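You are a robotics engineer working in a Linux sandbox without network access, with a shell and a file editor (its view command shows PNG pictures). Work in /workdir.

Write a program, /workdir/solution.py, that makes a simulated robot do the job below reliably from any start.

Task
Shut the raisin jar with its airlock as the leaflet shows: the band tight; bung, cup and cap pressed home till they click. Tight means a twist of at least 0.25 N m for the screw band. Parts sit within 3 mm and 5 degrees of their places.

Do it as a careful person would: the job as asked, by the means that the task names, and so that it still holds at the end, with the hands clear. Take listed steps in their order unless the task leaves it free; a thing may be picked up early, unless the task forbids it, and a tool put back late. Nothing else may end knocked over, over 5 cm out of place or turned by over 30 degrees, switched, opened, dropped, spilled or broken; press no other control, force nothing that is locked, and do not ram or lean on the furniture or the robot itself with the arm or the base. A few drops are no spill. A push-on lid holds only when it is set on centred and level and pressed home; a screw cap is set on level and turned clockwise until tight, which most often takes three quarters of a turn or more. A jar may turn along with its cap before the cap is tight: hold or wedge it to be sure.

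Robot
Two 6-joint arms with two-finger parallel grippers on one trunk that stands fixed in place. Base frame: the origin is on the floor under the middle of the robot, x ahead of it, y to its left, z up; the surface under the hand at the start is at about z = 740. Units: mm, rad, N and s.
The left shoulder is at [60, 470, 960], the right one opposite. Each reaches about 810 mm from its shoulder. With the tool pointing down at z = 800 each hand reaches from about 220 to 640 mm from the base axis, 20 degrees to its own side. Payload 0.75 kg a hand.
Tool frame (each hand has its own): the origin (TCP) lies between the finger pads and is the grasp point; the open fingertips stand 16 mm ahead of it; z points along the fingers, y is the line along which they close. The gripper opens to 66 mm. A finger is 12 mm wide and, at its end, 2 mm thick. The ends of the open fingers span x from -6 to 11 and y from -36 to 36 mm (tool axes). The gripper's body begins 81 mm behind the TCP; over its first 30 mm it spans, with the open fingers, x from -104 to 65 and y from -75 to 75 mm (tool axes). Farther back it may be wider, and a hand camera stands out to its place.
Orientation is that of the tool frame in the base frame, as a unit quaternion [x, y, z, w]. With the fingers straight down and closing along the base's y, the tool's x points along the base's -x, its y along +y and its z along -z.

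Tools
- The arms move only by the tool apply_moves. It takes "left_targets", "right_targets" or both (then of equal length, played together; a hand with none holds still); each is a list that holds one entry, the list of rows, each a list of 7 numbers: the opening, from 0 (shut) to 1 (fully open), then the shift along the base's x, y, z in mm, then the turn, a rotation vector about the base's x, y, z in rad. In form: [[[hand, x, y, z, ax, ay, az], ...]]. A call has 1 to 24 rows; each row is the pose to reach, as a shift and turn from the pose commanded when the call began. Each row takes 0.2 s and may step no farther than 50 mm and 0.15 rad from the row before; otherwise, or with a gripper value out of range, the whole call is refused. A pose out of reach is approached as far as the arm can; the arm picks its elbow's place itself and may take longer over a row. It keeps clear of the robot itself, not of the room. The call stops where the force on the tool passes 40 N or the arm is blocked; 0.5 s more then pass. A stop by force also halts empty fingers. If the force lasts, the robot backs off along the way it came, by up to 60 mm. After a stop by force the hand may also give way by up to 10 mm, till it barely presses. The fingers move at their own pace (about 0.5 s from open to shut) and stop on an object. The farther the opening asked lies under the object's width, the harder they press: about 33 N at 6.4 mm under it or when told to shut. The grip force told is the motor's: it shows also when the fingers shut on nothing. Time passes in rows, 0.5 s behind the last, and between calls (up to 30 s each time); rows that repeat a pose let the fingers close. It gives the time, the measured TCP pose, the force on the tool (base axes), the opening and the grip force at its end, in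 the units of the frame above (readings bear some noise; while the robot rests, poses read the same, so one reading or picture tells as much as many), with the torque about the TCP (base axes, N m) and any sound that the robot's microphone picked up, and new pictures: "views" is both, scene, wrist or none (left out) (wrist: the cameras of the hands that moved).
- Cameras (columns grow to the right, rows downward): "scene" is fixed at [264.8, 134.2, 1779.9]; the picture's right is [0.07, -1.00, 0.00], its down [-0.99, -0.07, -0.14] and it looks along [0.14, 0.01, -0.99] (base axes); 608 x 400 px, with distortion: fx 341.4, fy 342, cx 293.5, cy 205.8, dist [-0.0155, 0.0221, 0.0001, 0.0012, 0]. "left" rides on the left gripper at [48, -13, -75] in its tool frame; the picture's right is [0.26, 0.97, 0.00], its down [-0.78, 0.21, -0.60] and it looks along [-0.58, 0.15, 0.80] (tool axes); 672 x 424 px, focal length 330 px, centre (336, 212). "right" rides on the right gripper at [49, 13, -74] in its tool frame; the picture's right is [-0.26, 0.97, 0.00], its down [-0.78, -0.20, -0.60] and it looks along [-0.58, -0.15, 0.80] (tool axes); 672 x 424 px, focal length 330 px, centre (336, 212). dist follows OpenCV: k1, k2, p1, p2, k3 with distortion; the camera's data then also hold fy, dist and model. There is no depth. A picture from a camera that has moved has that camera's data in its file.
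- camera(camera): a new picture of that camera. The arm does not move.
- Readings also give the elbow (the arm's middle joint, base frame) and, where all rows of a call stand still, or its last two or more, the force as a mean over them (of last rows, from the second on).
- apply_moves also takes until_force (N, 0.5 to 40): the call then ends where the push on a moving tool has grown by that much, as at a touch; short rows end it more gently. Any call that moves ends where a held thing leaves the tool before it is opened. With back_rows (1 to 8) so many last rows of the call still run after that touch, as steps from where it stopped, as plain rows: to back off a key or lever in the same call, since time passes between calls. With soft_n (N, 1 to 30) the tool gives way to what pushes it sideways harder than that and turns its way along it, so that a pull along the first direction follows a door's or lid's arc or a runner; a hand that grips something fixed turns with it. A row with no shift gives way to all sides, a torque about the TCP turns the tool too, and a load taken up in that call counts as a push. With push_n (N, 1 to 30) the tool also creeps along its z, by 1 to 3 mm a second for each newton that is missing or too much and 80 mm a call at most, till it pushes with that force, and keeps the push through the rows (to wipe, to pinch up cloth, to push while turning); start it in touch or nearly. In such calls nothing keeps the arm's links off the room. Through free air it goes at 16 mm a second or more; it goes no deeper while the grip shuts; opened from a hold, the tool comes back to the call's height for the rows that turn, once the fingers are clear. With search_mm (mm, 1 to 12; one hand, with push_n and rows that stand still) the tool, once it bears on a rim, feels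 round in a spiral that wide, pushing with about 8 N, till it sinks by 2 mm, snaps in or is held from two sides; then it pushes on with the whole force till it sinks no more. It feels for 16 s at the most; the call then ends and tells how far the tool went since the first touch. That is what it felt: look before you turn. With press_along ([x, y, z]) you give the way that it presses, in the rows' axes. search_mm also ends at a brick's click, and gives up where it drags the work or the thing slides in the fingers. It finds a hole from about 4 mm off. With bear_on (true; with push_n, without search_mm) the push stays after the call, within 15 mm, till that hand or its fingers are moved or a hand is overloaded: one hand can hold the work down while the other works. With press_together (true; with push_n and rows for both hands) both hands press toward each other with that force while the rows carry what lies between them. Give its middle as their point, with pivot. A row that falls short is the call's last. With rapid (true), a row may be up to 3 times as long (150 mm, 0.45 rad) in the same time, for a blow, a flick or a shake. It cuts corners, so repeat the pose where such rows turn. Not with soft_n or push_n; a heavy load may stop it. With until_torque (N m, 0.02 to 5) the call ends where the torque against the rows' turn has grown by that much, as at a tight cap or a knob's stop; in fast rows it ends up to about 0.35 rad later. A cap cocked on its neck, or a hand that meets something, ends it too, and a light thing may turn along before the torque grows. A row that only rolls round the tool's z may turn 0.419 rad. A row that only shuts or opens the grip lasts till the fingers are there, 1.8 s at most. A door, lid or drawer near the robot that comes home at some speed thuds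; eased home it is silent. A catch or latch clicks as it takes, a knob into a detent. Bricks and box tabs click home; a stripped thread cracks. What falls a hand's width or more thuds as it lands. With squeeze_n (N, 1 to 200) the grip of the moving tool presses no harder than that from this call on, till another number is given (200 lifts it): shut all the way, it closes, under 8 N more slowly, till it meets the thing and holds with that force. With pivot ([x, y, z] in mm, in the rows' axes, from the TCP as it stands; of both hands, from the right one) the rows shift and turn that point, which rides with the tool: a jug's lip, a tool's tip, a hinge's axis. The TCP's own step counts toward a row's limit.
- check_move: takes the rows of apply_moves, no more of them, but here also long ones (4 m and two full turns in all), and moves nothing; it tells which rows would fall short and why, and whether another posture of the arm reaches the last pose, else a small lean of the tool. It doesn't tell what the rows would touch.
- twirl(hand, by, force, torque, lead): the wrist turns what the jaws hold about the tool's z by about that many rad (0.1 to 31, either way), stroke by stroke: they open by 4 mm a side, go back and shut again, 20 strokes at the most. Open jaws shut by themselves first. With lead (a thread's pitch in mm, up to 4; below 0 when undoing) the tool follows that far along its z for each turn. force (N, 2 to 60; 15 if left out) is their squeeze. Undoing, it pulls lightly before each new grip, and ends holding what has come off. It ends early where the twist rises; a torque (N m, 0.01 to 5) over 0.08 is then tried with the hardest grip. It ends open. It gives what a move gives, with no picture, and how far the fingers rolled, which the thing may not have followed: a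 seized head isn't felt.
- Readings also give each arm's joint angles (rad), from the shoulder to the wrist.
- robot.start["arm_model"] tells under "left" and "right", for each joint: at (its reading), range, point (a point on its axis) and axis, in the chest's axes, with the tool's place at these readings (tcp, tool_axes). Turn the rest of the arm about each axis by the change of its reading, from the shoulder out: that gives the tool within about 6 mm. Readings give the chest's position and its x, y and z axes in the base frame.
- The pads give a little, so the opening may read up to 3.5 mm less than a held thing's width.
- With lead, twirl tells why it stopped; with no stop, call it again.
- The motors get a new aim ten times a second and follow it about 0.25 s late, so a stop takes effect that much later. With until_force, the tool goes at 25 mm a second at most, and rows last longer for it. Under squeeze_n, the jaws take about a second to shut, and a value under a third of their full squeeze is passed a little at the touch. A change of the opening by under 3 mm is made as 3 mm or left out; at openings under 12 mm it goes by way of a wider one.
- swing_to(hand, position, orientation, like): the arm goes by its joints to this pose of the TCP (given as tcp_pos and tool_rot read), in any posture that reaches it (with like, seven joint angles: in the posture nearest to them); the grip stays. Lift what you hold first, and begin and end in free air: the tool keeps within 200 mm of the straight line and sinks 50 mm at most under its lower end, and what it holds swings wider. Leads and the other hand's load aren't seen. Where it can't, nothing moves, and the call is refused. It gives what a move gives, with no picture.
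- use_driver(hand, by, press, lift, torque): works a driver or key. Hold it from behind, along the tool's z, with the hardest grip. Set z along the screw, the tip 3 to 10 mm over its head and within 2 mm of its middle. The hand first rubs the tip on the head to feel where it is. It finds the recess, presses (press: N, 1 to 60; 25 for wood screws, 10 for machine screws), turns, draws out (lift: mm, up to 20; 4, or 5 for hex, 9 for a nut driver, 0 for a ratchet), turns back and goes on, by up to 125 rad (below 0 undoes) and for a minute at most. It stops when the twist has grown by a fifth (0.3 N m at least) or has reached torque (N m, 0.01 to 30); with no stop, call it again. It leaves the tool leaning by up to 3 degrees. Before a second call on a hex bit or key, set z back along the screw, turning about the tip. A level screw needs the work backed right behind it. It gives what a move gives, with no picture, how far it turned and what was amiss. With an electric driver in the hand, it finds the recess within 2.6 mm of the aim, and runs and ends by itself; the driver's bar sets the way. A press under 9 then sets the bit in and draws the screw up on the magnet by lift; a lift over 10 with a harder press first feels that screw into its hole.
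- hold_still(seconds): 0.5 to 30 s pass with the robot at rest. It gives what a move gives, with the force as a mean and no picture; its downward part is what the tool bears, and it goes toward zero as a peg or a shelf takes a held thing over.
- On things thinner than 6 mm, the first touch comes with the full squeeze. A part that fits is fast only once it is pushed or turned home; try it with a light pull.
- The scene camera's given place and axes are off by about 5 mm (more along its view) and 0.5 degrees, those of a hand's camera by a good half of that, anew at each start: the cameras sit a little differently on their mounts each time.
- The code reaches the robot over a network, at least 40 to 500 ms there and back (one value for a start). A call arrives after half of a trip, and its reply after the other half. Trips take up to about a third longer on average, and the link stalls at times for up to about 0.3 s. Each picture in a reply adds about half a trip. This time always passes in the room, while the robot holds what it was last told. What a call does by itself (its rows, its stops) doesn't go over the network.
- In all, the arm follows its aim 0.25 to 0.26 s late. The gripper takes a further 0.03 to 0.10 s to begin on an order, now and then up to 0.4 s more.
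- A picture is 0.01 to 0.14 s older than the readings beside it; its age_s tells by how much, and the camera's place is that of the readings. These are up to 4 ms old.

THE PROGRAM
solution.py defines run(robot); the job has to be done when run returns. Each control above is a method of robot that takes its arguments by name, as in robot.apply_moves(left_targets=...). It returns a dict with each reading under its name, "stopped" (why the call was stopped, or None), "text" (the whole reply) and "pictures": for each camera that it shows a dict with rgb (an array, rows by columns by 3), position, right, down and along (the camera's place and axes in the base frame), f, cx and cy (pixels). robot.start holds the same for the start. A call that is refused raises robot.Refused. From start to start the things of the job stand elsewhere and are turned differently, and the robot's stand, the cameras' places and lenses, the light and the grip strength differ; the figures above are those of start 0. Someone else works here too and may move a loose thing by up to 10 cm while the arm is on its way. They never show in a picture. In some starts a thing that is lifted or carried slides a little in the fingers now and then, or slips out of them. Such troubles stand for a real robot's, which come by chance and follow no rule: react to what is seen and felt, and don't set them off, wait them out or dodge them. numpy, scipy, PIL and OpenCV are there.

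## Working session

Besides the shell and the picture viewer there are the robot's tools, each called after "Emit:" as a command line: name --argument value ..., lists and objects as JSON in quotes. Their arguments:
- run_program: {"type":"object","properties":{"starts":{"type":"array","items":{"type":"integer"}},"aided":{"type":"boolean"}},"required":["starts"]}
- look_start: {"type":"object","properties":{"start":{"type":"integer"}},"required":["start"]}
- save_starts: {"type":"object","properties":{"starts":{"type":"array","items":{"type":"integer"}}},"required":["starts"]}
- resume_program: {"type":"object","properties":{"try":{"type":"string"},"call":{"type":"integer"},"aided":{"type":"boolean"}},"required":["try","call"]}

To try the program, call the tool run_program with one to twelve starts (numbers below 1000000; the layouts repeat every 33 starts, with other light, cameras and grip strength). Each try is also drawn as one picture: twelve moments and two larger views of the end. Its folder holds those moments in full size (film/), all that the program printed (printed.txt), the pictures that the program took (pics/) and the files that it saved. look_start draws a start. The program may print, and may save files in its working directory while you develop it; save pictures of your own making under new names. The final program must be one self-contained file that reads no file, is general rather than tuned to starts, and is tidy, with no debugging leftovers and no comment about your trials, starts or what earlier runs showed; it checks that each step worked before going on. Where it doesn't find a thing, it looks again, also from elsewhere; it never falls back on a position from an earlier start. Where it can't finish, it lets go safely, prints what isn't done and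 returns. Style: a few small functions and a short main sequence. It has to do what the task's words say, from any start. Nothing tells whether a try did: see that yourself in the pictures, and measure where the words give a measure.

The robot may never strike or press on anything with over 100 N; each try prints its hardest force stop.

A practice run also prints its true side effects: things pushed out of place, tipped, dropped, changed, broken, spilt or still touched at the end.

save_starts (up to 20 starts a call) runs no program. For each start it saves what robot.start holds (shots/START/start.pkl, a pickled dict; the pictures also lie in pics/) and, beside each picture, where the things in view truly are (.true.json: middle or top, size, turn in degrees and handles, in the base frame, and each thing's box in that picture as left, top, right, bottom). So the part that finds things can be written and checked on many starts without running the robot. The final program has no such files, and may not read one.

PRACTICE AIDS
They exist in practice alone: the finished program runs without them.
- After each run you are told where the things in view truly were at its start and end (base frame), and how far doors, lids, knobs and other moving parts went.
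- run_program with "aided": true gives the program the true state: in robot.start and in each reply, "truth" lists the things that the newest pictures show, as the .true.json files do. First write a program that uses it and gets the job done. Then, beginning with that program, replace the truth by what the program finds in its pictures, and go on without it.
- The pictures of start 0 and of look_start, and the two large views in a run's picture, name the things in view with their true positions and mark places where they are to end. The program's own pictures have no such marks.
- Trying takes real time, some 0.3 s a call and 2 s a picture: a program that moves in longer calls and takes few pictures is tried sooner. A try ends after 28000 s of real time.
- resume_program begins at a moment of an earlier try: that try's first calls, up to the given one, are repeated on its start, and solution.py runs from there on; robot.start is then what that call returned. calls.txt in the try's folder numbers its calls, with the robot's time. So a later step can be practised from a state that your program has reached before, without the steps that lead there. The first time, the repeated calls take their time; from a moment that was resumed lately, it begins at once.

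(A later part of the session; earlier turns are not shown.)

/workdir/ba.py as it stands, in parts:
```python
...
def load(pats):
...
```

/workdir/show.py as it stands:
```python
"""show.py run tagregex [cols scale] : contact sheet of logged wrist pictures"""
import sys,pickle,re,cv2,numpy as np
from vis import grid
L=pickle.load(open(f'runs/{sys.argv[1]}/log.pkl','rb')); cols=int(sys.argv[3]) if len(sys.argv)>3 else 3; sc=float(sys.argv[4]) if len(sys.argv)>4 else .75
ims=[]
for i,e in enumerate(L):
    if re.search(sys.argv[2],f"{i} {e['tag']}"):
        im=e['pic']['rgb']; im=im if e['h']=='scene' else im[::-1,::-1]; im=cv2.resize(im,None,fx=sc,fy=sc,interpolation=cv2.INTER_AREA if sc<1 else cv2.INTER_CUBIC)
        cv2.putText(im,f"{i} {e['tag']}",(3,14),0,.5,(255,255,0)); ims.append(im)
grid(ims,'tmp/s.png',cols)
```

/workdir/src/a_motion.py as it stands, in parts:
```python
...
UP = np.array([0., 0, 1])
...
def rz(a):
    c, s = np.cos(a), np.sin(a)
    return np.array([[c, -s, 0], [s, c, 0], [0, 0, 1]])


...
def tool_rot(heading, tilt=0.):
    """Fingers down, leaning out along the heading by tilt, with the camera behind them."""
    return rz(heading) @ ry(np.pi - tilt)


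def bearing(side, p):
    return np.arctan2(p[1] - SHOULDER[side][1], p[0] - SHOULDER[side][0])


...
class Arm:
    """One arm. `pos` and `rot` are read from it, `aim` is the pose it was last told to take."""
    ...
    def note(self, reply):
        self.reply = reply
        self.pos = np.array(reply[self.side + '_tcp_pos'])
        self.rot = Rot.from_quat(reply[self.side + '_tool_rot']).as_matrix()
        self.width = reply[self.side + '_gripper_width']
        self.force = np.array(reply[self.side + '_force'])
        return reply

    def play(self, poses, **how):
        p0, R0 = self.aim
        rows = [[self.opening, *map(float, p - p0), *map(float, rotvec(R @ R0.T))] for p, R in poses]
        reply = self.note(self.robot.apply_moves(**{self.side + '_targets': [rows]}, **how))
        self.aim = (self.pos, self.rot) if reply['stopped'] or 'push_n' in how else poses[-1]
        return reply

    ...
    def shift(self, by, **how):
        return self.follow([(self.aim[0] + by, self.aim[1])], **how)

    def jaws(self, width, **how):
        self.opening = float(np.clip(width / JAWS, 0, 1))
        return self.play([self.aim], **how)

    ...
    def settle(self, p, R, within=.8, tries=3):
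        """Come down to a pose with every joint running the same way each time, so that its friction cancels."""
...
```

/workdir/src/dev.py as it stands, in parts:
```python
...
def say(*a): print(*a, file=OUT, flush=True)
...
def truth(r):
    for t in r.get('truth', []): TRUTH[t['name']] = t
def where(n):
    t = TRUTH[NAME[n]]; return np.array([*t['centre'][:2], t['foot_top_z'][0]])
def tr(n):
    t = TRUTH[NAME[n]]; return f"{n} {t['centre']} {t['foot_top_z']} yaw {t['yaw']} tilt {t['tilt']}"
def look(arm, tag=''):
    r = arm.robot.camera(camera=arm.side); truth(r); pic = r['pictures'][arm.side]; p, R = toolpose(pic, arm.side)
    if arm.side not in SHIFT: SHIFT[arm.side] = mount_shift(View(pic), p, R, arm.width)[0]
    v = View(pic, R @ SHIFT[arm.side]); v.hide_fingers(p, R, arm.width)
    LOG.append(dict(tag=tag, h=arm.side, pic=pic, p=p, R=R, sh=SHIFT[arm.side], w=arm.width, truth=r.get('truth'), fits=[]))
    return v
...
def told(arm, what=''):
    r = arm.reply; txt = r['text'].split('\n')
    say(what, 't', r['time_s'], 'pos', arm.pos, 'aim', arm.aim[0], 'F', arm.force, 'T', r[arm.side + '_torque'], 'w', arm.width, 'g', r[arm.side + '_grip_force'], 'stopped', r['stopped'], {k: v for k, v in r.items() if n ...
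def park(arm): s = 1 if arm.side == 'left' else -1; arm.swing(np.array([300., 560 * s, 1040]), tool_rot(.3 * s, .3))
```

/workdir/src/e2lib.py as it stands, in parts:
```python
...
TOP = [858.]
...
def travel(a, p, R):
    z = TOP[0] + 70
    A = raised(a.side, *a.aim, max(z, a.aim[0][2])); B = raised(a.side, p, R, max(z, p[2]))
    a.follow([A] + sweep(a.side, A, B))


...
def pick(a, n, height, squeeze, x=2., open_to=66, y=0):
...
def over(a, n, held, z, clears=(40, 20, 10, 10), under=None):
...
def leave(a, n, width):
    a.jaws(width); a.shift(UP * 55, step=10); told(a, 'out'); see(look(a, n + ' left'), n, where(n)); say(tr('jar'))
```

```bash
cd /workdir && grep -v -E '^(hover|err|lift|down|over t)| (far|near|down) ' runs/012_start0/out.txt | cut -c1-200; python3 show.py 012_start0 '(seal|disc|band) (in|left|held|over)' 4 .6
```

```text
choose seal (np.float64(0.5177749223823896), np.float64(1.5707963267948966), np.float64(0.0), np.float64(13.317826822984657))
shut t 96.2 pos [466.7 237.1 756.2] aim [463.9 240.5 737.5] F [ 1.2 -1.8  3. ] T [0.02, 0.07, 0.09] w 7.6 g 20.4 stopped None {}
  fit seal held seal [477.6 227.8 792.3] [-1.1 -4.5] 0.47 100 | seal [477.0, 228.0, 799.0] [793.0, 804.0] yaw 19.0 tilt 1
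rel [  1.8 -23.9  18.3] [ -0.2   0.1 -57.3] [  2.1 -22.1  17.8] [  4.2   0.2 -57.1]
  fit seal over seal [438.6 110.1 877.9] [-2.6  3.2] 0.45 101 | seal [438.0, 110.0, 885.0] [879.0, 892.0] yaw -84.0 tilt 3
jar [440.0, 110.0, 799.0] [740.0, 858.0] yaw 102.0 tilt 0
  fit seal over weight [443.1 112.2 830.5] [ 0.3 -1.5] 0.6 43 | weight [442.0, 111.0, 844.0] [832.0, 855.0] yaw -171.0 tilt 0
  fit seal over seal [440.5 110.7 867.2] [-2.8  2.8] 0.49 101 | seal [440.0, 111.0, 874.0] [868.0, 881.0] yaw -84.0 tilt 3
jar [440.0, 110.0, 799.0] [740.0, 858.0] yaw 102.0 tilt 0
  fit seal over weight [442.6 111.1 832. ] [0. 0.] 0 0 | weight [442.0, 111.0, 844.0] [832.0, 855.0] yaw -171.0 tilt 0
  fit seal over seal [441.2 112.2 867.9] [-2.8  3.2] 0.54 101 | seal [441.0, 112.0, 875.0] [869.0, 882.0] yaw -84.0 tilt 3
jar [440.0, 110.0, 799.0] [740.0, 858.0] yaw 102.0 tilt 0
  fit seal over weight [442.5 110.7 832. ] [0. 0.] 0 0 | weight [442.0, 111.0, 844.0] [832.0, 855.0] yaw -171.0 tilt 0
in t 121.7 pos [458.3 125.  868.3] aim [452.7 126.7 849.9] F [ 0.  -0.1  5. ] T [0.02, 0.18, -0.01] w 7.6 g 20.4 stopped None {}
seal [440.0, 110.0, 858.0] [852.0, 865.0] yaw -84.0 tilt 3 jar [440.0, 110.0, 799.0] [740.0, 858.0] yaw 102.0 tilt 0
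out t 125.1 pos [454.6 128.6 904.3] aim [452.7 126.7 904.9] F [ 1.3 -0.6 -3.6] T [-0.11, -0.03, -0.08] w 14.6 g 0.1 stopped None {}
  fit seal left seal [441.6 112.  850.1] [-2.  -0.5] 0.56 143 | seal [440.0, 110.0, 857.0] [852.0, 861.0] yaw -80.0 tilt 0
jar [440.0, 110.0, 799.0] [740.0, 858.0] yaw 102.0 tilt 0
choose disc (np.float64(0.0), np.float64(0.0), np.float64(0.0), np.float64(32.06713984439125))
shut t 148.2 pos [284.5 154.1 766.3] aim [281.6 154.  746.8] F [-1.6  0.9  3.3] T [-0.07, 0.08, -0.04] w 24.9 g 19.5 stopped None {}
  fit disc held disc [283.2 159.3 797.5] [-1.2 -0.6] 0.32 195 | disc [280.0, 160.0, 811.0] [800.0, 822.0] yaw -154.0 tilt 2
rel [ 1.6  0.1 29.9] [  0.1  -0.  -57.3] [-0.3  0.6 28.3] [  2.1   0.3 -57.3]
  fit disc over disc [440.2 108.8 880. ] [0.7 0.2] 0.44 204 | disc [439.0, 109.0, 893.0] [881.0, 904.0] yaw -142.0 tilt 3
jar [440.0, 110.0, 799.0] [740.0, 858.0] yaw 102.0 tilt 0
  fit disc over seal [442.5 111.2 849.4] [-0.6  0.6] 0.57 65 | seal [440.0, 110.0, 857.0] [852.0, 861.0] yaw -80.0 tilt 0
  fit disc over disc [442.1 108.6 865.5] [-0.7  2.3] 0.32 202 | disc [440.0, 109.0, 878.0] [866.0, 890.0] yaw -142.0 tilt 3
jar [440.0, 110.0, 799.0] [740.0, 858.0] yaw 102.0 tilt 0
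  fit disc over seal [441.2 109.8 852. ] [0. 0.] 0 0 | seal [440.0, 110.0, 857.0] [852.0, 861.0] yaw -80.0 tilt 0
  fit disc over disc [441.1 109.8 866.9] [0.8 0.4] 0.27 204 | disc [440.0, 110.0, 879.0] [867.0, 890.0] yaw -142.0 tilt 3
jar [440.0, 110.0, 799.0] [740.0, 858.0] yaw 102.0 tilt 0
  fit disc over seal [442.1 109.6 852. ] [0. 0.] 0 0 | seal [440.0, 110.0, 857.0] [852.0, 861.0] yaw -80.0 tilt 0
in t 166.5 pos [441.5 110.3 887.2] aim [437.1 112.3 868.1] F [ 0.1 -1.8  5.4] T [0.08, 0.04, 0.12] w 24.9 g 19.4 stopped None {}
disc [440.0, 111.0, 867.0] [855.0, 879.0] yaw -142.0 tilt 3 jar [440.0, 110.0, 799.0] [740.0, 858.0] yaw 102.0 tilt 0
out t 169.6 pos [438.3 113.3 922. ] aim [437.1 112.3 923.1] F [ 0.3 -1.8 -3.3] T [-0.09, -0.02, 0.06] w 39.9 g 0.0 stopped None {}
  fit disc left disc [442.9 111.4 853.5] [-1.8 -1.6] 0.57 273 | disc [440.0, 110.0, 866.0] [855.0, 876.0] yaw -142.0 tilt 0
jar [440.0, 110.0, 799.0] [740.0, 858.0] yaw 102.0 tilt 0
choose band (np.float64(2.792526803190927), np.float64(0.0), np.float64(0.2792526803190927), np.float64(14.968431442976566))
shut t 195.3 pos [436.3 -32.  759.3] aim [433.2 -34.4 746.6] F [-3.6  4.2  3. ] T [0.01, 0.05, 0.04] w 60.3 g 22.8 stopped None {}
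  fit band held band [436.2 -31.6 787.5] [-0.6 -3.6] 0.39 251 | band [437.0, -31.0, 800.0] [788.0, 812.0] yaw -87.0 tilt 2
rel [ 1.1 -1.5 22.2] [-15.5  -0.  -55.2] [ 1.   0.2 21.1] [-16.1  -1.7 -54.9]
out t 212.0 pos [319.9 247.9 808.2] aim [324.2 243.6 815.3] F [-1.5  0.  -5.2] T [-0.05, -0.08, 0.03] w 65.9 g 0.0 stopped None {}
  fit band left band [329.9 242.9 739.8] [-0.3 -2.1] 0.38 315 | band [330.0, 244.0, 750.0] [740.0, 761.0] yaw -73.0 tilt 0
jar [440.0, 110.0, 799.0] [740.0, 858.0] yaw 102.0 tilt 0
choose band (np.float64(0.0), np.float64(0.0), np.float64(0.0), np.float64(24.42268311278626))
shut t 237.7 pos [329.7 244.9 761.1] aim [329.1 245.2 758.4] F [-0.7  0.2  4.8] T [-0.06, 0.07, 0.05] w 60.2 g 33.1 stopped None {}
  fit band held band [325.3 248.9 798.9] [ 1.3 -3. ] 0.34 259 | band [324.0, 248.0, 810.0] [798.0, 822.0] yaw -73.0 tilt 2
rel [-0.4 -0.2 23.5] [ -0.3   0.1 -57.3] [-0.3  0.3 21.3] [ -1.   -1.1 -57.3]
  fit band over band [441.  110.5 904. ] [ 0.3 -1.3] 0.35 261 | band [440.0, 111.0, 916.0] [904.0, 927.0] yaw -78.0 tilt 2
jar [440.0, 110.0, 799.0] [740.0, 858.0] yaw 102.0 tilt 0
  fit band over disc [443.8 111.2 852.2] [-3.4  0.5] 0.49 111 | disc [440.0, 110.0, 866.0] [855.0, 876.0] yaw -142.0 tilt 0
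  fit band over band [440.7 110.  880.9] [-0.6 -1.2] 0.35 261 | band [440.0, 110.0, 893.0] [881.0, 904.0] yaw -78.0 tilt 1
jar [440.0, 110.0, 799.0] [740.0, 858.0] yaw 102.0 tilt 0
  fit band over disc [441.5 111.4 854.4] [-2.7 -0.3] 0.43 110 | disc [440.0, 110.0, 866.0] [855.0, 876.0] yaw -142.0 tilt 0
  fit band over band [442.3 110.  871.5] [-0.7 -1. ] 0.34 260 | band [442.0, 110.0, 883.0] [872.0, 895.0] yaw -78.0 tilt 1
jar [440.0, 110.0, 799.0] [740.0, 858.0] yaw 102.0 tilt 0
  fit band over disc [441.8 110.7 853.6] [-1.4 -1.7] 0.53 132 | disc [440.0, 110.0, 866.0] [855.0, 876.0] yaw -142.0 tilt 0
  fit band over band [440.4 108.6 873.6] [-0.7 -1. ] 0.34 260 | band [439.0, 109.0, 886.0] [874.0, 897.0] yaw -78.0 tilt 1
jar [440.0, 110.0, 799.0] [740.0, 858.0] yaw 102.0 tilt 0
  fit band over disc [442.2 110.8 853.6] [-1.6 -1.8] 0.53 132 | disc [440.0, 110.0, 866.0] [855.0, 876.0] yaw -142.0 tilt 0
band [441.0, 110.0, 863.0] [852.0, 875.0] yaw -78.0 tilt 1 jar [441.0, 109.0, 800.0] [740.0, 859.0] yaw 102.0 tilt 1
```

View /workdir/tmp/s.png

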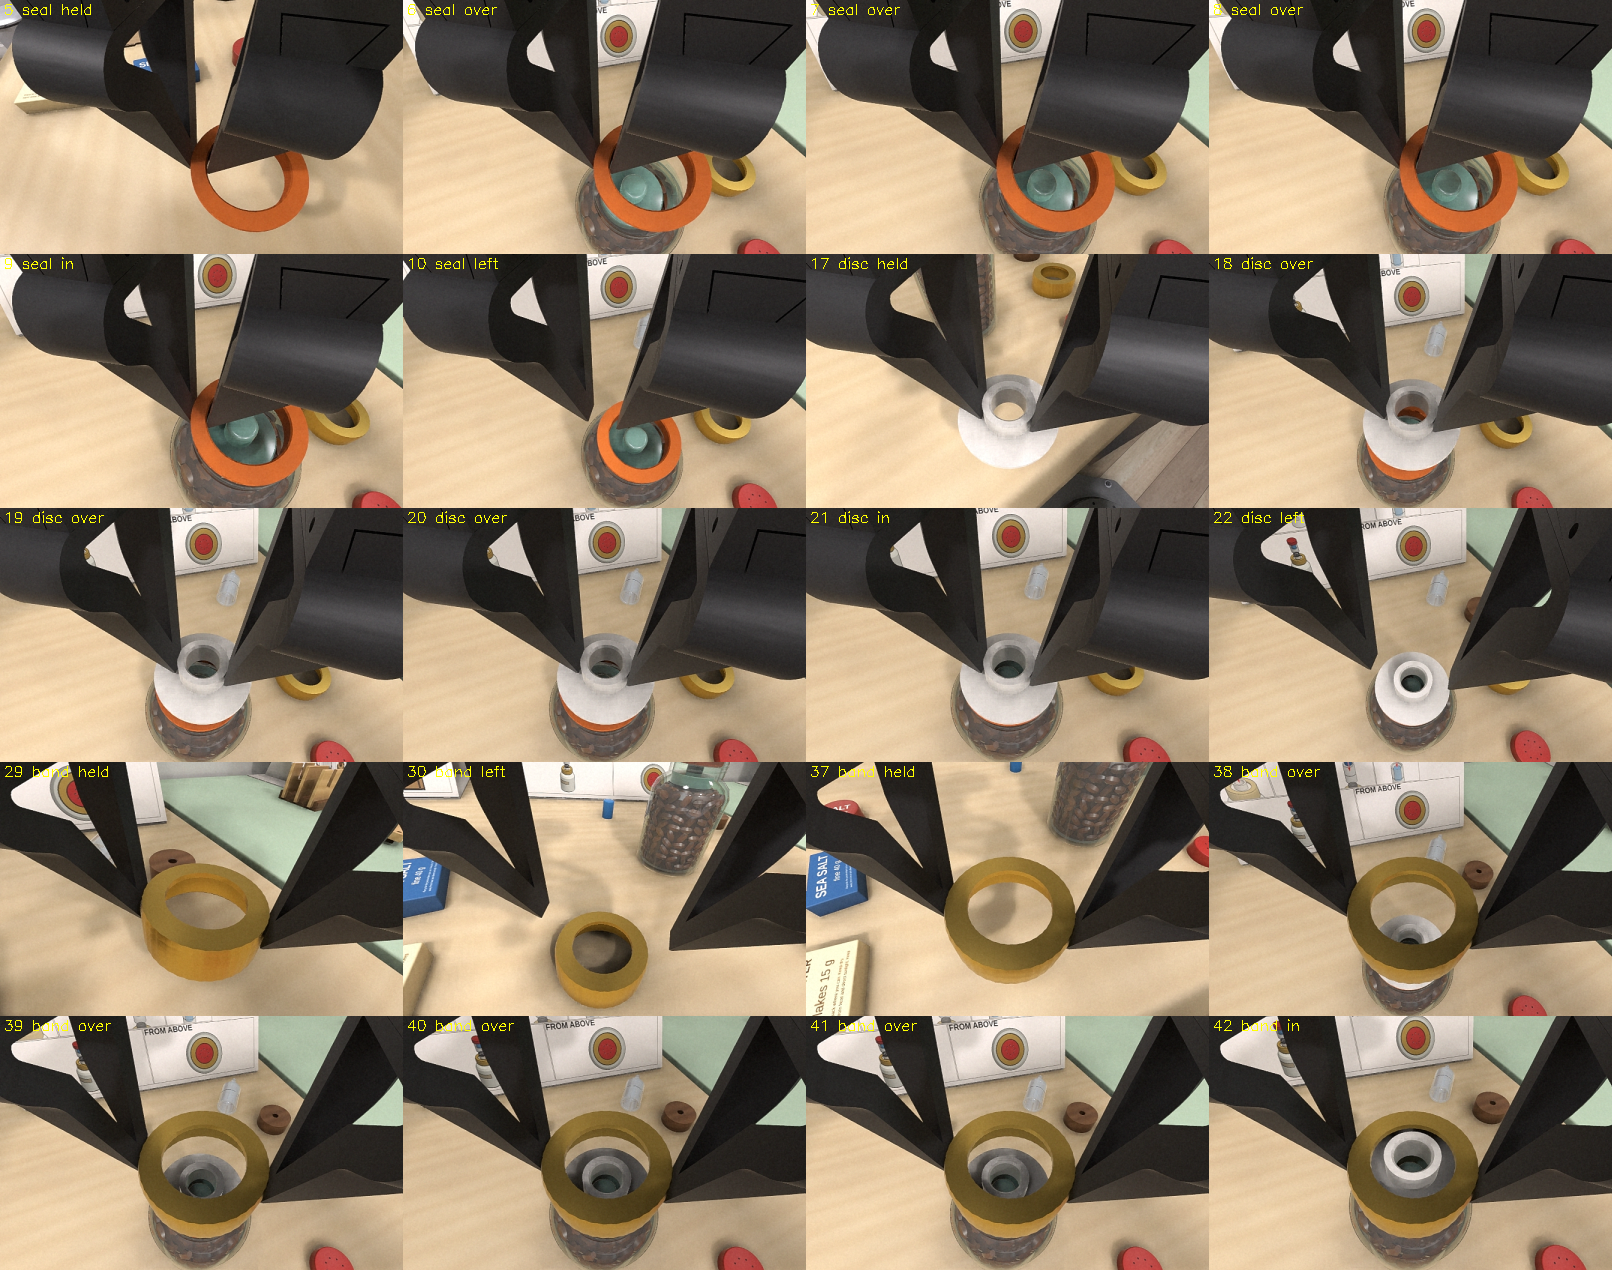

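```bash
cd /workdir && tail -3 runs/012_start0/calls.txt; head -3 runs/012_start0/calls.txt; grep '^in t' runs/012_start0/out.txt | tail -1 | cut -c1-200; cat > src/e4.py <<'E'
def main(robot):
    a, b = Arm(robot, 'left'), Arm(robot, 'right'); a.opening = 0.; SHIFT['left'] = pickle.load(open('/workdir/runs/012_start0/log.pkl', 'rb'))[0]['sh']
    told(a, 'start')
    for stroke in range(3):
        for k in range(3 if stroke == 0 else 6):
            p, R = a.aim
            a.play([(p, R @ rz(.22 * i)) for i in range(1, 5)], push_n=10, until_torque=.4); told(a, 'turn'); look(a, 'turn'); say(a.reply['left_joint angles'][-1], tr('band'), tr('jar'))
            if a.reply['stopped']: say(a.reply['text']); return
        a.jaws(66); told(a, 'open'); look(a, 'open'); say(tr('band'), tr('jar'))
        p, R = a.aim
        a.play([(p, R @ rz(-.4 * i)) for i in range(1, 14)]); told(a, 'back'); look(a, 'back'); say(tr('band'), tr('jar'))
        a.jaws(0); told(a, 'shut')
E
cat src/a_motion.py src/b_plan.py src/dev.py src/e2lib.py src/e4.py > solution.py
```

```text
200 262.1 s camera
201 265.0 s apply_moves
202 265.2 s camera
1 2.3 s swing_to
2 5.6 s apply_moves
3 5.8 s camera
in t 265.0 pos [441.9 110.1 873.3] aim [441.9 110.1 873.3] F [ 1.6 -2.6  1.2] T [0.02, -0.17, 0.01] w 60.2 g 32.8 stopped stopped in row 10 (left hand): the force on the tool changed by as much as was
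```

Emit:
resume_program --try "012_start0" --call 201 --aided true

```text
start 0: the program ran to its end; ended at 304 s after 38 calls; force stops 1, the hardest at 47 N; side effects: none; picture: runs/013_start0/film.png
truly, at the start (base frame, mm): raisin jar middle [509.0, 94.0, 799.0], turned 101.0 degrees; stoneware weight middle [362.0, 124.0, 752.0], turned -160.0 degrees; jar seal middle [485.0, 224.0, 745.0], turned 19.0 degrees; lid disc middle [282.0, 154.0, 750.0], turned -154.0 degrees; airlock bell middle [602.0, 130.0, 755.0], turned 21.0 degrees; screw band middle [438.0, -36.0, 750.0], turned -87.0 degrees; bored bung middle [283.0, 54.0, 749.0], turned -125.0 degrees; airlock cup middle [618.0, -35.0, 756.0], turned -40.0 degrees; vent cap middle [349.0, 0.0, 746.0], turned 78.0 degrees; airlock block middle [540.0, -70.0, 750.0], turned -90.0 degrees; dried starter pack middle [335.0, 375.0, 748.0], turned -4.0 degrees; salt pack middle [445.0, 375.0, 748.0], turned 5.0 degrees; malt tin middle [545.0, 380.0, 748.0], turned -90.0 degrees; brown mailer right inner wall middle [401.0, 479.0, 741.0], turned to -0.0 degrees (shut 90.0, open 0.0); brown mailer right wall top middle [401.0, 512.0, 741.0], turned to -0.0 degrees (shut 90.0, open 0.0)
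truly, at the end (base frame, mm): raisin jar middle [428.0, 129.0, 799.0], turned 29.0 degrees; lid disc middle [282.0, 154.0, 750.0], turned -154.0 degrees; airlock bell middle [602.0, 130.0, 755.0], turned 21.0 degrees; screw band middle [321.0, 68.0, 760.0], turned -75.0 degrees; bored bung middle [282.0, 54.0, 750.0], turned -127.0 degrees; airlock cup middle [618.0, -35.0, 756.0], turned -40.0 degrees; vent cap middle [349.0, 0.0, 746.0], turned 78.0 degrees; airlock block middle [540.0, -70.0, 750.0], turned -90.0 degrees; mill deck middle [490.0, -493.0, 758.0], turned -90.0 degrees; leaflet middle [789.0, 65.0, 873.0], turned -98.0 degrees; deck rest middle [490.0, -493.0, 746.0], turned -90.0 degrees; salt pack middle [445.0, 375.0, 748.0], turned 5.0 degrees; dried starter pack middle [335.0, 375.0, 748.0], turned -4.0 degrees; malt tin middle [545.0, 380.0, 748.0], turned -90.0 degrees; notched side panel middle [614.0, -502.0, 783.0], turned -90.0 degrees; plain back panel middle [650.0, -502.0, 783.0], turned -90.0 degrees
truly, parts that move: brown mailer right inner wall turns from 90 (shut) to 0 (open) degrees: -0 at the start, -0 to -0 on the way, -0 at the end; brown mailer right wall top turns from 90 (shut) to 0 (open) degrees: -0 at the start, -0 to -0 on the way, -0 at the end; brown mailer right outer wall turns from 90 (shut) to 0 (open) degrees: -0 at the start, -0 to -0 on the way, -0 at the end; brown mailer right back ear turns from 90 (shut) to 0 (open) degrees: 0 at the start, 0 to 0 on the way, 0 at the end
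```

```bash
cd /workdir && cut -c1-330 runs/013_start0/out.txt
```

```text
start t 264.4 pos [452.9  64.2 972.8] aim [452.9  64.2 972.8] F [-0.2 -1.3 -1. ] T [-0.01, -0.03, 0.07] w 0.0 g 25.1 stopped stopped in row 5 (left hand): the force on the tool changed by as much as was asked; the commanded pose now lies on the row's line, as far along as the tool got {'stops so far': '1, the hardest at 47 N', '
turn t 265.9 pos [453.1  60.4 966.1] aim [453.1  60.4 966.1] F [-1.6  0.2  1.7] T [0.01, 0.04, 0.07] w 0.0 g 25.1 stopped None {'stops so far': '1, the hardest at 47 N'}
-0.894 band [321.0, 68.0, 760.0] [738.0, 782.0] yaw -75.0 tilt 160 jar [468.0, 112.0, 799.0] [740.0, 858.0] yaw 94.0 tilt 0
turn t 267.8 pos [453.9  57.7 949.3] aim [453.9  57.7 949.3] F [-1.7  0.9  1.7] T [0.02, -0.04, 0.11] w 0.0 g 25.1 stopped None {'stops so far': '1, the hardest at 47 N'}
-1.78 band [321.0, 68.0, 760.0] [738.0, 782.0] yaw -75.0 tilt 160 jar [468.0, 112.0, 799.0] [740.0, 858.0] yaw 94.0 tilt 0
turn t 269.6 pos [454.8  54.9 931.6] aim [454.8  54.9 931.6] F [ 1.3 -3.4  2.8] T [0.09, 0.02, 0.06] w 0.0 g 25.3 stopped None {'stops so far': '1, the hardest at 47 N'}
-2.67 band [321.0, 68.0, 760.0] [738.0, 782.0] yaw -75.0 tilt 160 jar [468.0, 112.0, 799.0] [740.0, 858.0] yaw 94.0 tilt 0
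open t 271.2 pos [453.7  56.2 929.1] aim [454.8  54.9 931.6] F [-10.2   9.3  -1.6] T [-0.13, -0.01, 0.02] w 65.9 g 0.0 stopped None {'stops so far': '1, the hardest at 47 N'}
band [321.0, 68.0, 760.0] [738.0, 782.0] yaw -75.0 tilt 160 jar [468.0, 112.0, 799.0] [740.0, 858.0] yaw 94.0 tilt 0
back t 274.9 pos [453.7  55.7 916.7] aim [454.8  54.9 931.6] F [ 11.2 -11.1   0.8] T [0.02, 0.09, -0.06] w 65.9 g 0.0 stopped None {'stops so far': '1, the hardest at 47 N'}
band [321.0, 68.0, 760.0] [738.0, 782.0] yaw -75.0 tilt 160 jar [468.0, 112.0, 799.0] [740.0, 858.0] yaw 94.0 tilt 0
shut t 276.6 pos [453.2  56.9 917.1] aim [454.8  54.9 931.6] F [ 0.2 -0.3 -3.2] T [-0.02, -0.07, 0.07] w 0.0 g 25.3 stopped None {'stops so far': '1, the hardest at 47 N'}
turn t 278.1 pos [454.9  55.4 913.6] aim [454.9  55.4 913.6] F [-5.4  6.2  0.2] T [0.03, 0.1, 0.07] w 0.0 g 26.0 stopped None {'stops so far': '1, the hardest at 47 N'}
1.646 band [321.0, 68.0, 760.0] [738.0, 782.0] yaw -75.0 tilt 160 jar [468.0, 112.0, 799.0] [740.0, 858.0] yaw 94.0 tilt 0
turn t 279.9 pos [454.5  51.2 898.5] aim [454.5  51.2 898.5] F [-3.2  2.6  1.1] T [0.04, -0.04, 0.08] w 0.0 g 25.8 stopped None {'stops so far': '1, the hardest at 47 N'}
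0.756 band [321.0, 68.0, 760.0] [738.0, 782.0] yaw -75.0 tilt 160 jar [468.0, 112.0, 799.0] [740.0, 858.0] yaw 94.0 tilt 0
turn t 281.7 pos [453.8  47.6 882.4] aim [453.8  47.6 882.4] F [-0.6  0.7  1.8] T [0.01, 0.13, 0.08] w 0.0 g 26.3 stopped None {'stops so far': '1, the hardest at 47 N'}
-0.129 band [321.0, 68.0, 760.0] [738.0, 782.0] yaw -75.0 tilt 160 jar [468.0, 112.0, 799.0] [740.0, 858.0] yaw 94.0 tilt 0
turn t 283.6 pos [453.9  45.8 864.4] aim [453.9  45.8 864.4] F [ 1.7 -2.3  2.2] T [0.12, 0.02, 0.06] w 0.0 g 25.4 stopped None {'stops so far': '1, the hardest at 47 N'}
-1.021 band [321.0, 68.0, 760.0] [738.0, 782.0] yaw -75.0 tilt 160 jar [468.0, 112.0, 799.0] [740.0, 858.0] yaw 94.0 tilt 0
turn t 285.4 pos [451.2  44.8 845.7] aim [451.2  44.8 845.7] F [-10.3   9.3   0.4] T [-0.01, -0.1, 0.07] w 0.0 g 25.7 stopped None {'stops so far': '1, the hardest at 47 N'}
-1.906 band [321.0, 68.0, 760.0] [738.0, 782.0] yaw -75.0 tilt 160 jar [468.0, 112.0, 799.0] [740.0, 858.0] yaw 94.0 tilt 0
turn t 287.3 pos [449.6  41.3 829.3] aim [449.6  41.3 829.3] F [-9.1  7.2  1.4] T [0.03, -0.05, 0.08] w 0.0 g 25.6 stopped None {'stops so far': '1, the hardest at 47 N'}
-2.801 band [321.0, 68.0, 760.0] [738.0, 782.0] yaw -75.0 tilt 160 jar [468.0, 112.0, 799.0] [740.0, 858.0] yaw 94.0 tilt 0
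open t 288.9 pos [441.6  30.6 833.7] aim [449.6  41.3 829.3] F [-4.1  0.7  3.2] T [0.14, 0.11, 0.05] w 65.4 g 0.1 stopped None {'stops so far': '1, the hardest at 47 N'}
band [321.0, 68.0, 760.0] [738.0, 782.0] yaw -75.0 tilt 160 jar [469.0, 114.0, 800.0] [740.0, 860.0] yaw 92.0 tilt 1
back t 292.6 pos [448.4  42.7 815.3] aim [449.6  41.3 829.3] F [ 12.1 -12.1  -3.2] T [0.01, 0.05, -0.1] w 65.9 g 0.1 stopped None {'stops so far': '1, the hardest at 47 N'}
band [321.0, 68.0, 760.0] [738.0, 782.0] yaw -75.0 tilt 160 jar [415.0, 121.0, 799.0] [740.0, 858.0] yaw 22.0 tilt 0
shut t 294.2 pos [448.4  43.1 815.8] aim [449.6  41.3 829.3] F [ 11.6 -12.3  -2. ] T [0.12, 0.01, -0.07] w 0.0 g 24.1 stopped None {'stops so far': '1, the hardest at 47 N'}
turn t 295.7 pos [450.2  42.3 812.4] aim [450.2  42.3 812.4] F [-8.   7.9  1.3] T [0.05, 0.1, 0.09] w 0.0 g 24.7 stopped None {'stops so far': '1, the hardest at 47 N'}
1.52 band [321.0, 68.0, 760.0] [738.0, 782.0] yaw -75.0 tilt 160 jar [415.0, 121.0, 799.0] [740.0, 858.0] yaw 22.0 tilt 0
turn t 297.5 pos [448.4  39.8 796. ] aim [448.4  39.8 796. ] F [-11.2   9.8   2.2] T [0.02, 0.04, 0.08] w 0.0 g 24.2 stopped None {'stops so far': '1, the hardest at 47 N'}
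0.632 band [321.0, 68.0, 760.0] [738.0, 782.0] yaw -75.0 tilt 160 jar [415.0, 121.0, 799.0] [740.0, 858.0] yaw 22.0 tilt 0
turn t 299.3 pos [445.3  36.6 779.7] aim [445.3  36.6 779.7] F [-5.5  5.5  2. ] T [0.24, 0.07, 0.07] w 0.0 g 24.5 stopped None {'stops so far': '1, the hardest at 47 N'}
-0.262 band [321.0, 68.0, 760.0] [738.0, 782.0] yaw -75.0 tilt 160 jar [415.0, 121.0, 799.0] [740.0, 858.0] yaw 22.0 tilt 0
turn t 301.5 pos [439.6  29.4 761.3] aim [439.6  29.4 761.3] F [-7.   5.   3.1] T [0.19, -0.06, 0.02] w 0.0 g 24.6 stopped None {'stops so far': '1, the hardest at 47 N'}
-1.147 band [321.0, 68.0, 760.0] [738.0, 782.0] yaw -75.0 tilt 160 jar [417.0, 126.0, 799.0] [740.0, 858.0] yaw 28.0 tilt 0
turn t 303.3 pos [430.4  14.6 765.4] aim [430.4  14.6 765.4] F [ 3.7 -5.2  0.7] T [0.0, 0.05, -0.06] w 0.0 g 24.4 stopped stopped in row 4 (left hand): the torque grew by the amount asked; the commanded pose is now the measured one {'stops so far': '1, the hardest at 47 N', 'stopped in row 4 (left hand)': 'the torque grew by the
-1.695 band [321.0, 68.0, 760.0] [738.0, 782.0] yaw -75.0 tilt 160 jar [428.0, 129.0, 799.0] [740.0, 858.0] yaw 29.0 tilt 0
time_s: 303.3
left_tcp_pos: [430.4, 14.6, 765.4]
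left_tool_rot: [0.927, 0.35, -0.128, 0.049]
left_force: [3.7, -5.2, 0.7]
left_torque: [0.0, 0.05, -0.06]
left_gripper_width: 0.0
left_grip_force: 24.4
left_joint angles: [0.796, 1.131, 0.0, 0.696, 0.283, 1.337, -1.695]
left_elbow: [268.0, 258.0, 1034.0]
right_tcp_pos: [299.2, -559.1, 1035.5]
right_tool_rot: [0.149, 0.979, -0.019, 0.141]
right_force: [-0.8, -0.3, -0.4]
right_torque: [0.02, 0.01, -0.01]
right_gripper_width: 65.9
right_grip_force: 0.1
right_joint angles: [-0.377, -0.529, 0.0, 2.173, 0.028, 1.215, -0.082]
right_elbow: [-33.0, -433.0, 1248.9]
left joints allow a turn about the tool's z of: [1.222, -4.712]
chest position: [0.2, -0.0, 959.9]
chest axes: [[1.0, 0.0, 0.0], [0.0, 1.0, 0.0], [0.0, 0.0, 1.0]]
stops so far: 1, the hardest at 47 N
stopped in row 4 (left hand): the torque grew by the amount asked; the commanded pose is now the measured one
```

```bash
cd /workdir && cat > src/e4.py <<'E'
import os
START = int(os.getcwd().split('start')[-1])
def upto_band(a, b):
    truth(a.robot.start); park(b)
    jar = where('jar'); hd = bearing('left', jar); R = tool_rot(hd, .25)
    travel(a, jar + [0, 0, 170], R); look(a, 'jar'); jar = where('jar')
    a.settle(jar + [0, 0, 150], R); a.shift(-UP * 28, step=8)
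    a.jaws(0); a.shift(UP * 30, step=6); a.shift(np.array([-70, 10, 0]), step=10)
    a.shift(-UP * 40, step=5, until_force=6); a.jaws(66); a.shift(UP * 60); look(a, 'jar'); say(tr('jar'))
    for z in (985, 950, 915): a.settle(np.r_[where('jar')[:2], z], tool_rot(hd), 3, 1); look(a, 'jar')
    held = pick(a, 'weight', 16, 20, open_to=40)
    d = over(a, 'weight', held, 858, clears=(20, 10, 10))
    a.shift(d - UP * 30, step=4, until_force=5); told(a, 'in'); leave(a, 'weight', 22)
    held = pick(a, 'seal', 4.5, 15, open_to=24, y=-23)
    d = over(a, 'seal', held, 858, under='weight', clears=(20, 10, 10))
    a.shift(d - UP * 8, step=3, until_force=4); told(a, 'in'); look(a, 'seal in'); say(tr('seal'), tr('jar')); leave(a, 'seal', 15)
    held = pick(a, 'disc', 14, 20, open_to=46)
    d = over(a, 'disc', held, 861.5, under='seal', clears=(20, 10, 10))
    a.shift(d - UP * 8, step=3, until_force=4); told(a, 'in'); look(a, 'disc in'); say(tr('disc'), tr('jar')); leave(a, 'disc', 40)
    TOP[0] = 878
    rel, tilt = pick(a, 'band', 9, 25)
    spot = np.array([330., 240, 740]); R = tool_rot(bearing('left', spot), tilt); p = spot - R @ rel[0]
    travel(a, p + UP * 40, R); a.settle(p + UP * 12, R, 2); a.shift(-UP * 16, step=3, until_force=4); told(a, 'down'); leave(a, 'band', 66)
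    held = pick(a, 'band', 9, 200, x=0)
    d = over(a, 'band', held, 864.5, under='disc', clears=(20, 10, 10))
    a.shift(d - UP * 14, step=3, until_force=5); told(a, 'in'); look(a, 'band in'); say(tr('band'), tr('jar'))

def strokes(a, **how):
    for stroke in range(3):
        for k in range(3 if stroke == 0 else 6):
            p, R = a.aim
            a.play([(p, R @ rz(.22 * i)) for i in range(1, 5)], until_torque=.4, **how); told(a, 'turn'); look(a, 'turn'); say(a.reply['left_joint angles'][-1], tr('band'), tr('jar'))
            if a.reply['stopped']: return
        a.jaws(66); told(a, 'open'); look(a, 'open'); say(tr('band'), tr('jar'))
        p, R = a.aim
        a.play([(p, R @ rz(-.4 * i)) for i in range(1, 14)]); told(a, 'back'); look(a, 'back'); say(tr('band'), tr('jar'))
        a.jaws(0); told(a, 'shut')

def main(robot):
    a, b = Arm(robot, 'left'), Arm(robot, 'right'); upto_band(a, b); say('=== BAND')
    if START == 0: strokes(a, push_n=10)
    if START == 33:
        for _ in range(3):
            r = a.note(robot.twirl(hand='left', by=6, force=25, torque=.35, lead=3)); a.aim = a.pos, a.rot; a.opening = a.width / 66; told(a, 'twirl'); look(a, 'twirl'); say(tr('band'), tr('jar'))
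    if START == 66: strokes(a, push_n=20)
    if START == 99: strokes(a)
    leave(a, 'band', 66)
E
cat src/a_motion.py src/b_plan.py src/dev.py src/e2lib.py src/e4.py > solution.py
```

```text
(no output)
```

Emit:
run_program --starts '[0,33,66,99]' --aided true

```text
start 0: the program ran to its end; ended at 310 s after 250 calls; force stops 1, the hardest at 40 N; side effects: none; picture: runs/014_start0/film.png
truly, at the start (base frame, mm): raisin jar middle [509.0, 94.0, 799.0], turned 101.0 degrees; stoneware weight middle [362.0, 124.0, 752.0], turned -160.0 degrees; jar seal middle [485.0, 224.0, 745.0], turned 19.0 degrees; lid disc middle [282.0, 154.0, 750.0], turned -154.0 degrees; airlock bell middle [602.0, 130.0, 755.0], turned 21.0 degrees; screw band middle [438.0, -36.0, 750.0], turned -87.0 degrees; bored bung middle [283.0, 54.0, 749.0], turned -125.0 degrees; airlock cup middle [618.0, -35.0, 756.0], turned -40.0 degrees; vent cap middle [349.0, 0.0, 746.0], turned 78.0 degrees; airlock block middle [540.0, -70.0, 750.0], turned -90.0 degrees; dried starter pack middle [335.0, 375.0, 748.0], turned -4.0 degrees; salt pack middle [445.0, 375.0, 748.0], turned 5.0 degrees; malt tin middle [545.0, 380.0, 748.0], turned -90.0 degrees; brown mailer right inner wall middle [401.0, 479.0, 741.0], turned to -0.0 degrees (shut 90.0, open 0.0); brown mailer right wall top middle [401.0, 512.0, 741.0], turned to -0.0 degrees (shut 90.0, open 0.0)
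truly, at the end (base frame, mm): raisin jar middle [541.0, 183.0, 780.0], turned 76.0 degrees; stoneware weight middle [592.0, 170.0, 777.0], turned 41.0 degrees; airlock bell middle [673.0, 31.0, 750.0], turned -8.0 degrees; screw band middle [602.0, 167.0, 780.0], turned 76.0 degrees; bored bung middle [283.0, 54.0, 749.0], turned -125.0 degrees; airlock cup middle [618.0, -35.0, 756.0], turned -40.0 degrees; vent cap middle [349.0, 0.0, 746.0], turned 78.0 degrees; airlock block middle [540.0, -70.0, 750.0], turned -90.0 degrees; salt pack middle [445.0, 375.0, 748.0], turned 5.0 degrees; dried starter pack middle [335.0, 375.0, 748.0], turned -4.0 degrees; malt tin middle [545.0, 380.0, 748.0], turned -90.0 degrees; mill deck middle [490.0, -493.0, 758.0], turned -90.0 degrees; leaflet middle [789.0, 65.0, 873.0], turned -98.0 degrees; brown mailer right inner wall middle [401.0, 479.0, 741.0], turned to -0.0 degrees (shut 90.0, open 0.0); notched side panel middle [614.0, -502.0, 783.0], turned -90.0 degrees; brown mailer right wall top middle [401.0, 512.0, 741.0], turned to -0.0 degrees (shut 90.0, open 0.0)
truly, parts that move: brown mailer right inner wall turns from 90 (shut) to 0 (open) degrees: -0 at the start, -0 to -0 on the way, -0 at the end; brown mailer right wall top turns from 90 (shut) to 0 (open) degrees: -0 at the start, -0 to -0 on the way, -0 at the end; brown mailer right outer wall turns from 90 (shut) to 0 (open) degrees: -0 at the start, -0 to -0 on the way, -0 at the end; brown mailer right back ear turns from 90 (shut) to 0 (open) degrees: 0 at the start, 0 to 0 on the way, 0 at the end; brown mailer right front ear turns from 90 (shut) to 0 (open) degrees: -0 at the start, -0 to -0 on the way, -0 at the end

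start 33: the program ran to its end; ended at 325 s after 191 calls; force stops 0; side effects: none; picture: runs/014_start33/film.png
truly, at the start (base frame, mm): raisin jar middle [509.0, 94.0, 799.0], turned 101.0 degrees; stoneware weight middle [362.0, 124.0, 752.0], turned -160.0 degrees; jar seal middle [485.0, 224.0, 745.0], turned 19.0 degrees; lid disc middle [282.0, 154.0, 750.0], turned -154.0 degrees; airlock bell middle [602.0, 130.0, 755.0], turned 21.0 degrees; screw band middle [438.0, -36.0, 750.0], turned -87.0 degrees; bored bung middle [283.0, 54.0, 749.0], turned -125.0 degrees; airlock cup middle [618.0, -35.0, 756.0], turned -40.0 degrees; vent cap middle [349.0, 0.0, 746.0], turned 78.0 degrees; salt pack middle [445.0, 375.0, 748.0], turned 5.0 degrees; dried starter pack middle [335.0, 375.0, 748.0], turned -4.0 degrees; malt tin middle [545.0, 380.0, 748.0], turned -90.0 degrees; brown mailer right inner wall middle [401.0, 479.0, 741.0], turned to -0.0 degrees (shut 90.0, open 0.0); brown mailer right wall top middle [401.0, 512.0, 741.0], turned to -0.0 degrees (shut 90.0, open 0.0); airlock block middle [540.0, -70.0, 750.0], turned -90.0 degrees; brown mailer right outer wall middle [401.0, 546.0, 741.0], turned to -0.0 degrees (shut 90.0, open 0.0)
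truly, at the end (base frame, mm): raisin jar middle [442.0, 119.0, 799.0], turned 63.0 degrees; stoneware weight middle [440.0, 118.0, 844.0], turned 147.0 degrees; lid disc middle [441.0, 118.0, 866.0], turned 179.0 degrees; screw band middle [442.0, 119.0, 861.0], turned 109.0 degrees; bored bung middle [283.0, 54.0, 749.0], turned -125.0 degrees; airlock cup middle [618.0, -35.0, 756.0], turned -40.0 degrees; vent cap middle [349.0, 0.0, 746.0], turned 78.0 degrees; airlock block middle [540.0, -70.0, 750.0], turned -90.0 degrees; salt pack middle [445.0, 375.0, 748.0], turned 5.0 degrees; malt tin middle [545.0, 380.0, 748.0], turned -90.0 degrees; dried starter pack middle [335.0, 375.0, 748.0], turned -4.0 degrees; mill deck middle [490.0, -493.0, 758.0], turned -90.0 degrees; leaflet middle [789.0, 65.0, 873.0], turned -98.0 degrees; notched side panel middle [614.0, -502.0, 783.0], turned -90.0 degrees; brown mailer right inner wall middle [401.0, 479.0, 741.0], turned to -0.0 degrees (shut 90.0, open 0.0); plain back panel middle [650.0, -502.0, 783.0], turned -90.0 degrees
truly, parts that move: brown mailer right inner wall turns from 90 (shut) to 0 (open) degrees: -0 at the start, -0 to -0 on the way, -0 at the end; brown mailer right wall top turns from 90 (shut) to 0 (open) degrees: -0 at the start, -0 to -0 on the way, -0 at the end; brown mailer right outer wall turns from 90 (shut) to 0 (open) degrees: -0 at the start, -0 to -0 on the way, -0 at the end; brown mailer right back ear turns from 90 (shut) to 0 (open) degrees: 0 at the start, 0 to 0 on the way, 0 at the end; brown mailer right front ear turns from 90 (shut) to 0 (open) degrees: -0 at the start, -0 to -0 on the way, -0 at the end

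start 66: the program ran to its end; ended at 362 s after 230 calls; force stops 1, the hardest at 44 N; side effects: none; picture: runs/014_start66/film.png
truly, at the start (base frame, mm): raisin jar middle [509.0, 94.0, 799.0], turned 101.0 degrees; stoneware weight middle [362.0, 124.0, 752.0], turned -160.0 degrees; jar seal middle [485.0, 224.0, 745.0], turned 19.0 degrees; lid disc middle [282.0, 154.0, 750.0], turned -154.0 degrees; airlock bell middle [602.0, 130.0, 755.0], turned 21.0 degrees; screw band middle [438.0, -36.0, 750.0], turned -87.0 degrees; bored bung middle [283.0, 54.0, 749.0], turned -125.0 degrees; airlock cup middle [618.0, -35.0, 756.0], turned -40.0 degrees; vent cap middle [349.0, 0.0, 746.0], turned 78.0 degrees; dried starter pack middle [335.0, 375.0, 748.0], turned -4.0 degrees; airlock block middle [540.0, -70.0, 750.0], turned -90.0 degrees; salt pack middle [445.0, 375.0, 748.0], turned 5.0 degrees
truly, at the end (base frame, mm): raisin jar middle [358.0, 181.0, 780.0], turned 139.0 degrees; stoneware weight middle [394.0, 222.0, 776.0], turned 123.0 degrees; jar seal middle [397.0, 227.0, 779.0], turned -43.0 degrees; lid disc middle [404.0, 235.0, 778.0], turned 139.0 degrees; airlock bell middle [602.0, 130.0, 755.0], turned 21.0 degrees; screw band middle [398.0, 228.0, 780.0], turned -41.0 degrees; bored bung middle [283.0, 54.0, 749.0], turned -125.0 degrees; airlock cup middle [618.0, -35.0, 756.0], turned -40.0 degrees; vent cap middle [349.0, 0.0, 746.0], turned 78.0 degrees; airlock block middle [540.0, -70.0, 750.0], turned -90.0 degrees; salt pack middle [445.0, 375.0, 748.0], turned 5.0 degrees; malt tin middle [545.0, 380.0, 748.0], turned -90.0 degrees; dried starter pack middle [335.0, 375.0, 748.0], turned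 -4.0 degrees; leaflet middle [789.0, 65.0, 873.0], turned -98.0 degrees; mill deck middle [490.0, -493.0, 758.0], turned -90.0 degrees; brown mailer right inner wall middle [401.0, 479.0, 741.0], turned to -0.0 degrees (shut 90.0, open 0.0)
truly, parts that move: brown mailer right inner wall turns from 90 (shut) to 0 (open) degrees: -0 at the start, -0 to -0 on the way, -0 at the end; brown mailer right wall top turns from 90 (shut) to 0 (open) degrees: -0 at the start, -0 to -0 on the way, -0 at the end; brown mailer right back ear turns from 90 (shut) to 0 (open) degrees: 0 at the start, 0 to 0 on the way, 0 at the end; brown mailer right outer wall turns from 90 (shut) to 0 (open) degrees: -0 at the start, -0 to -0 on the way, -0 at the end; brown mailer right front ear turns from 90 (shut) to 0 (open) degrees: -0 at the start, -0 to -0 on the way, -0 at the end

start 99: the program ran to its end; ended at 329 s after 242 calls; force stops 0; side effects: none; picture: runs/014_start99/film.png
truly, at the start (base frame, mm): raisin jar middle [509.0, 94.0, 799.0], turned 101.0 degrees; stoneware weight middle [362.0, 124.0, 752.0], turned -160.0 degrees; jar seal middle [485.0, 224.0, 745.0], turned 19.0 degrees; lid disc middle [282.0, 154.0, 750.0], turned -154.0 degrees; airlock bell middle [602.0, 130.0, 755.0], turned 21.0 degrees; screw band middle [438.0, -36.0, 750.0], turned -87.0 degrees; bored bung middle [283.0, 54.0, 749.0], turned -125.0 degrees; airlock cup middle [618.0, -35.0, 756.0], turned -40.0 degrees; vent cap middle [349.0, 0.0, 746.0], turned 78.0 degrees; salt pack middle [445.0, 375.0, 748.0], turned 5.0 degrees; dried starter pack middle [335.0, 375.0, 748.0], turned -4.0 degrees; airlock block middle [540.0, -70.0, 750.0], turned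 -90.0 degrees; malt tin middle [545.0, 380.0, 748.0], turned -90.0 degrees; brown mailer right inner wall middle [401.0, 479.0, 741.0], turned to -0.0 degrees (shut 90.0, open 0.0); brown mailer right wall top middle [401.0, 512.0, 741.0], turned to -0.0 degrees (shut 90.0, open 0.0); brown mailer right outer wall middle [401.0, 546.0, 741.0], turned to -0.0 degrees (shut 90.0, open 0.0)
truly, at the end (base frame, mm): raisin jar middle [448.0, 153.0, 780.0], turned -136.0 degrees; stoneware weight middle [417.0, 186.0, 777.0], turned 45.0 degrees; jar seal middle [405.0, 198.0, 779.0], turned 43.0 degrees; lid disc middle [398.0, 205.0, 779.0], turned 44.0 degrees; screw band middle [404.0, 199.0, 780.0], turned -136.0 degrees; bored bung middle [283.0, 54.0, 749.0], turned -125.0 degrees; airlock cup middle [618.0, -35.0, 756.0], turned -40.0 degrees; vent cap middle [349.0, 0.0, 746.0], turned 78.0 degrees; airlock block middle [540.0, -70.0, 750.0], turned -90.0 degrees; salt pack middle [445.0, 375.0, 748.0], turned 5.0 degrees; dried starter pack middle [335.0, 375.0, 748.0], turned -4.0 degrees; malt tin middle [545.0, 380.0, 748.0], turned -90.0 degrees; mill deck middle [490.0, -493.0, 758.0], turned -90.0 degrees; leaflet middle [789.0, 65.0, 873.0], turned -98.0 degrees; notched side panel middle [614.0, -502.0, 783.0], turned -90.0 degrees; brown mailer right inner wall middle [401.0, 479.0, 741.0], turned to -0.0 degrees (shut 90.0, open 0.0)
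truly, parts that move: brown mailer right inner wall turns from 90 (shut) to 0 (open) degrees: -0 at the start, -0 to -0 on the way, -0 at the end; brown mailer right wall top turns from 90 (shut) to 0 (open) degrees: -0 at the start, -0 to -0 on the way, -0 at the end; brown mailer right outer wall turns from 90 (shut) to 0 (open) degrees: -0 at the start, -0 to -0 on the way, -0 at the end; brown mailer right front ear turns from 90 (shut) to 0 (open) degrees: -0 at the start, -0 to -0 on the way, -0 at the end
```

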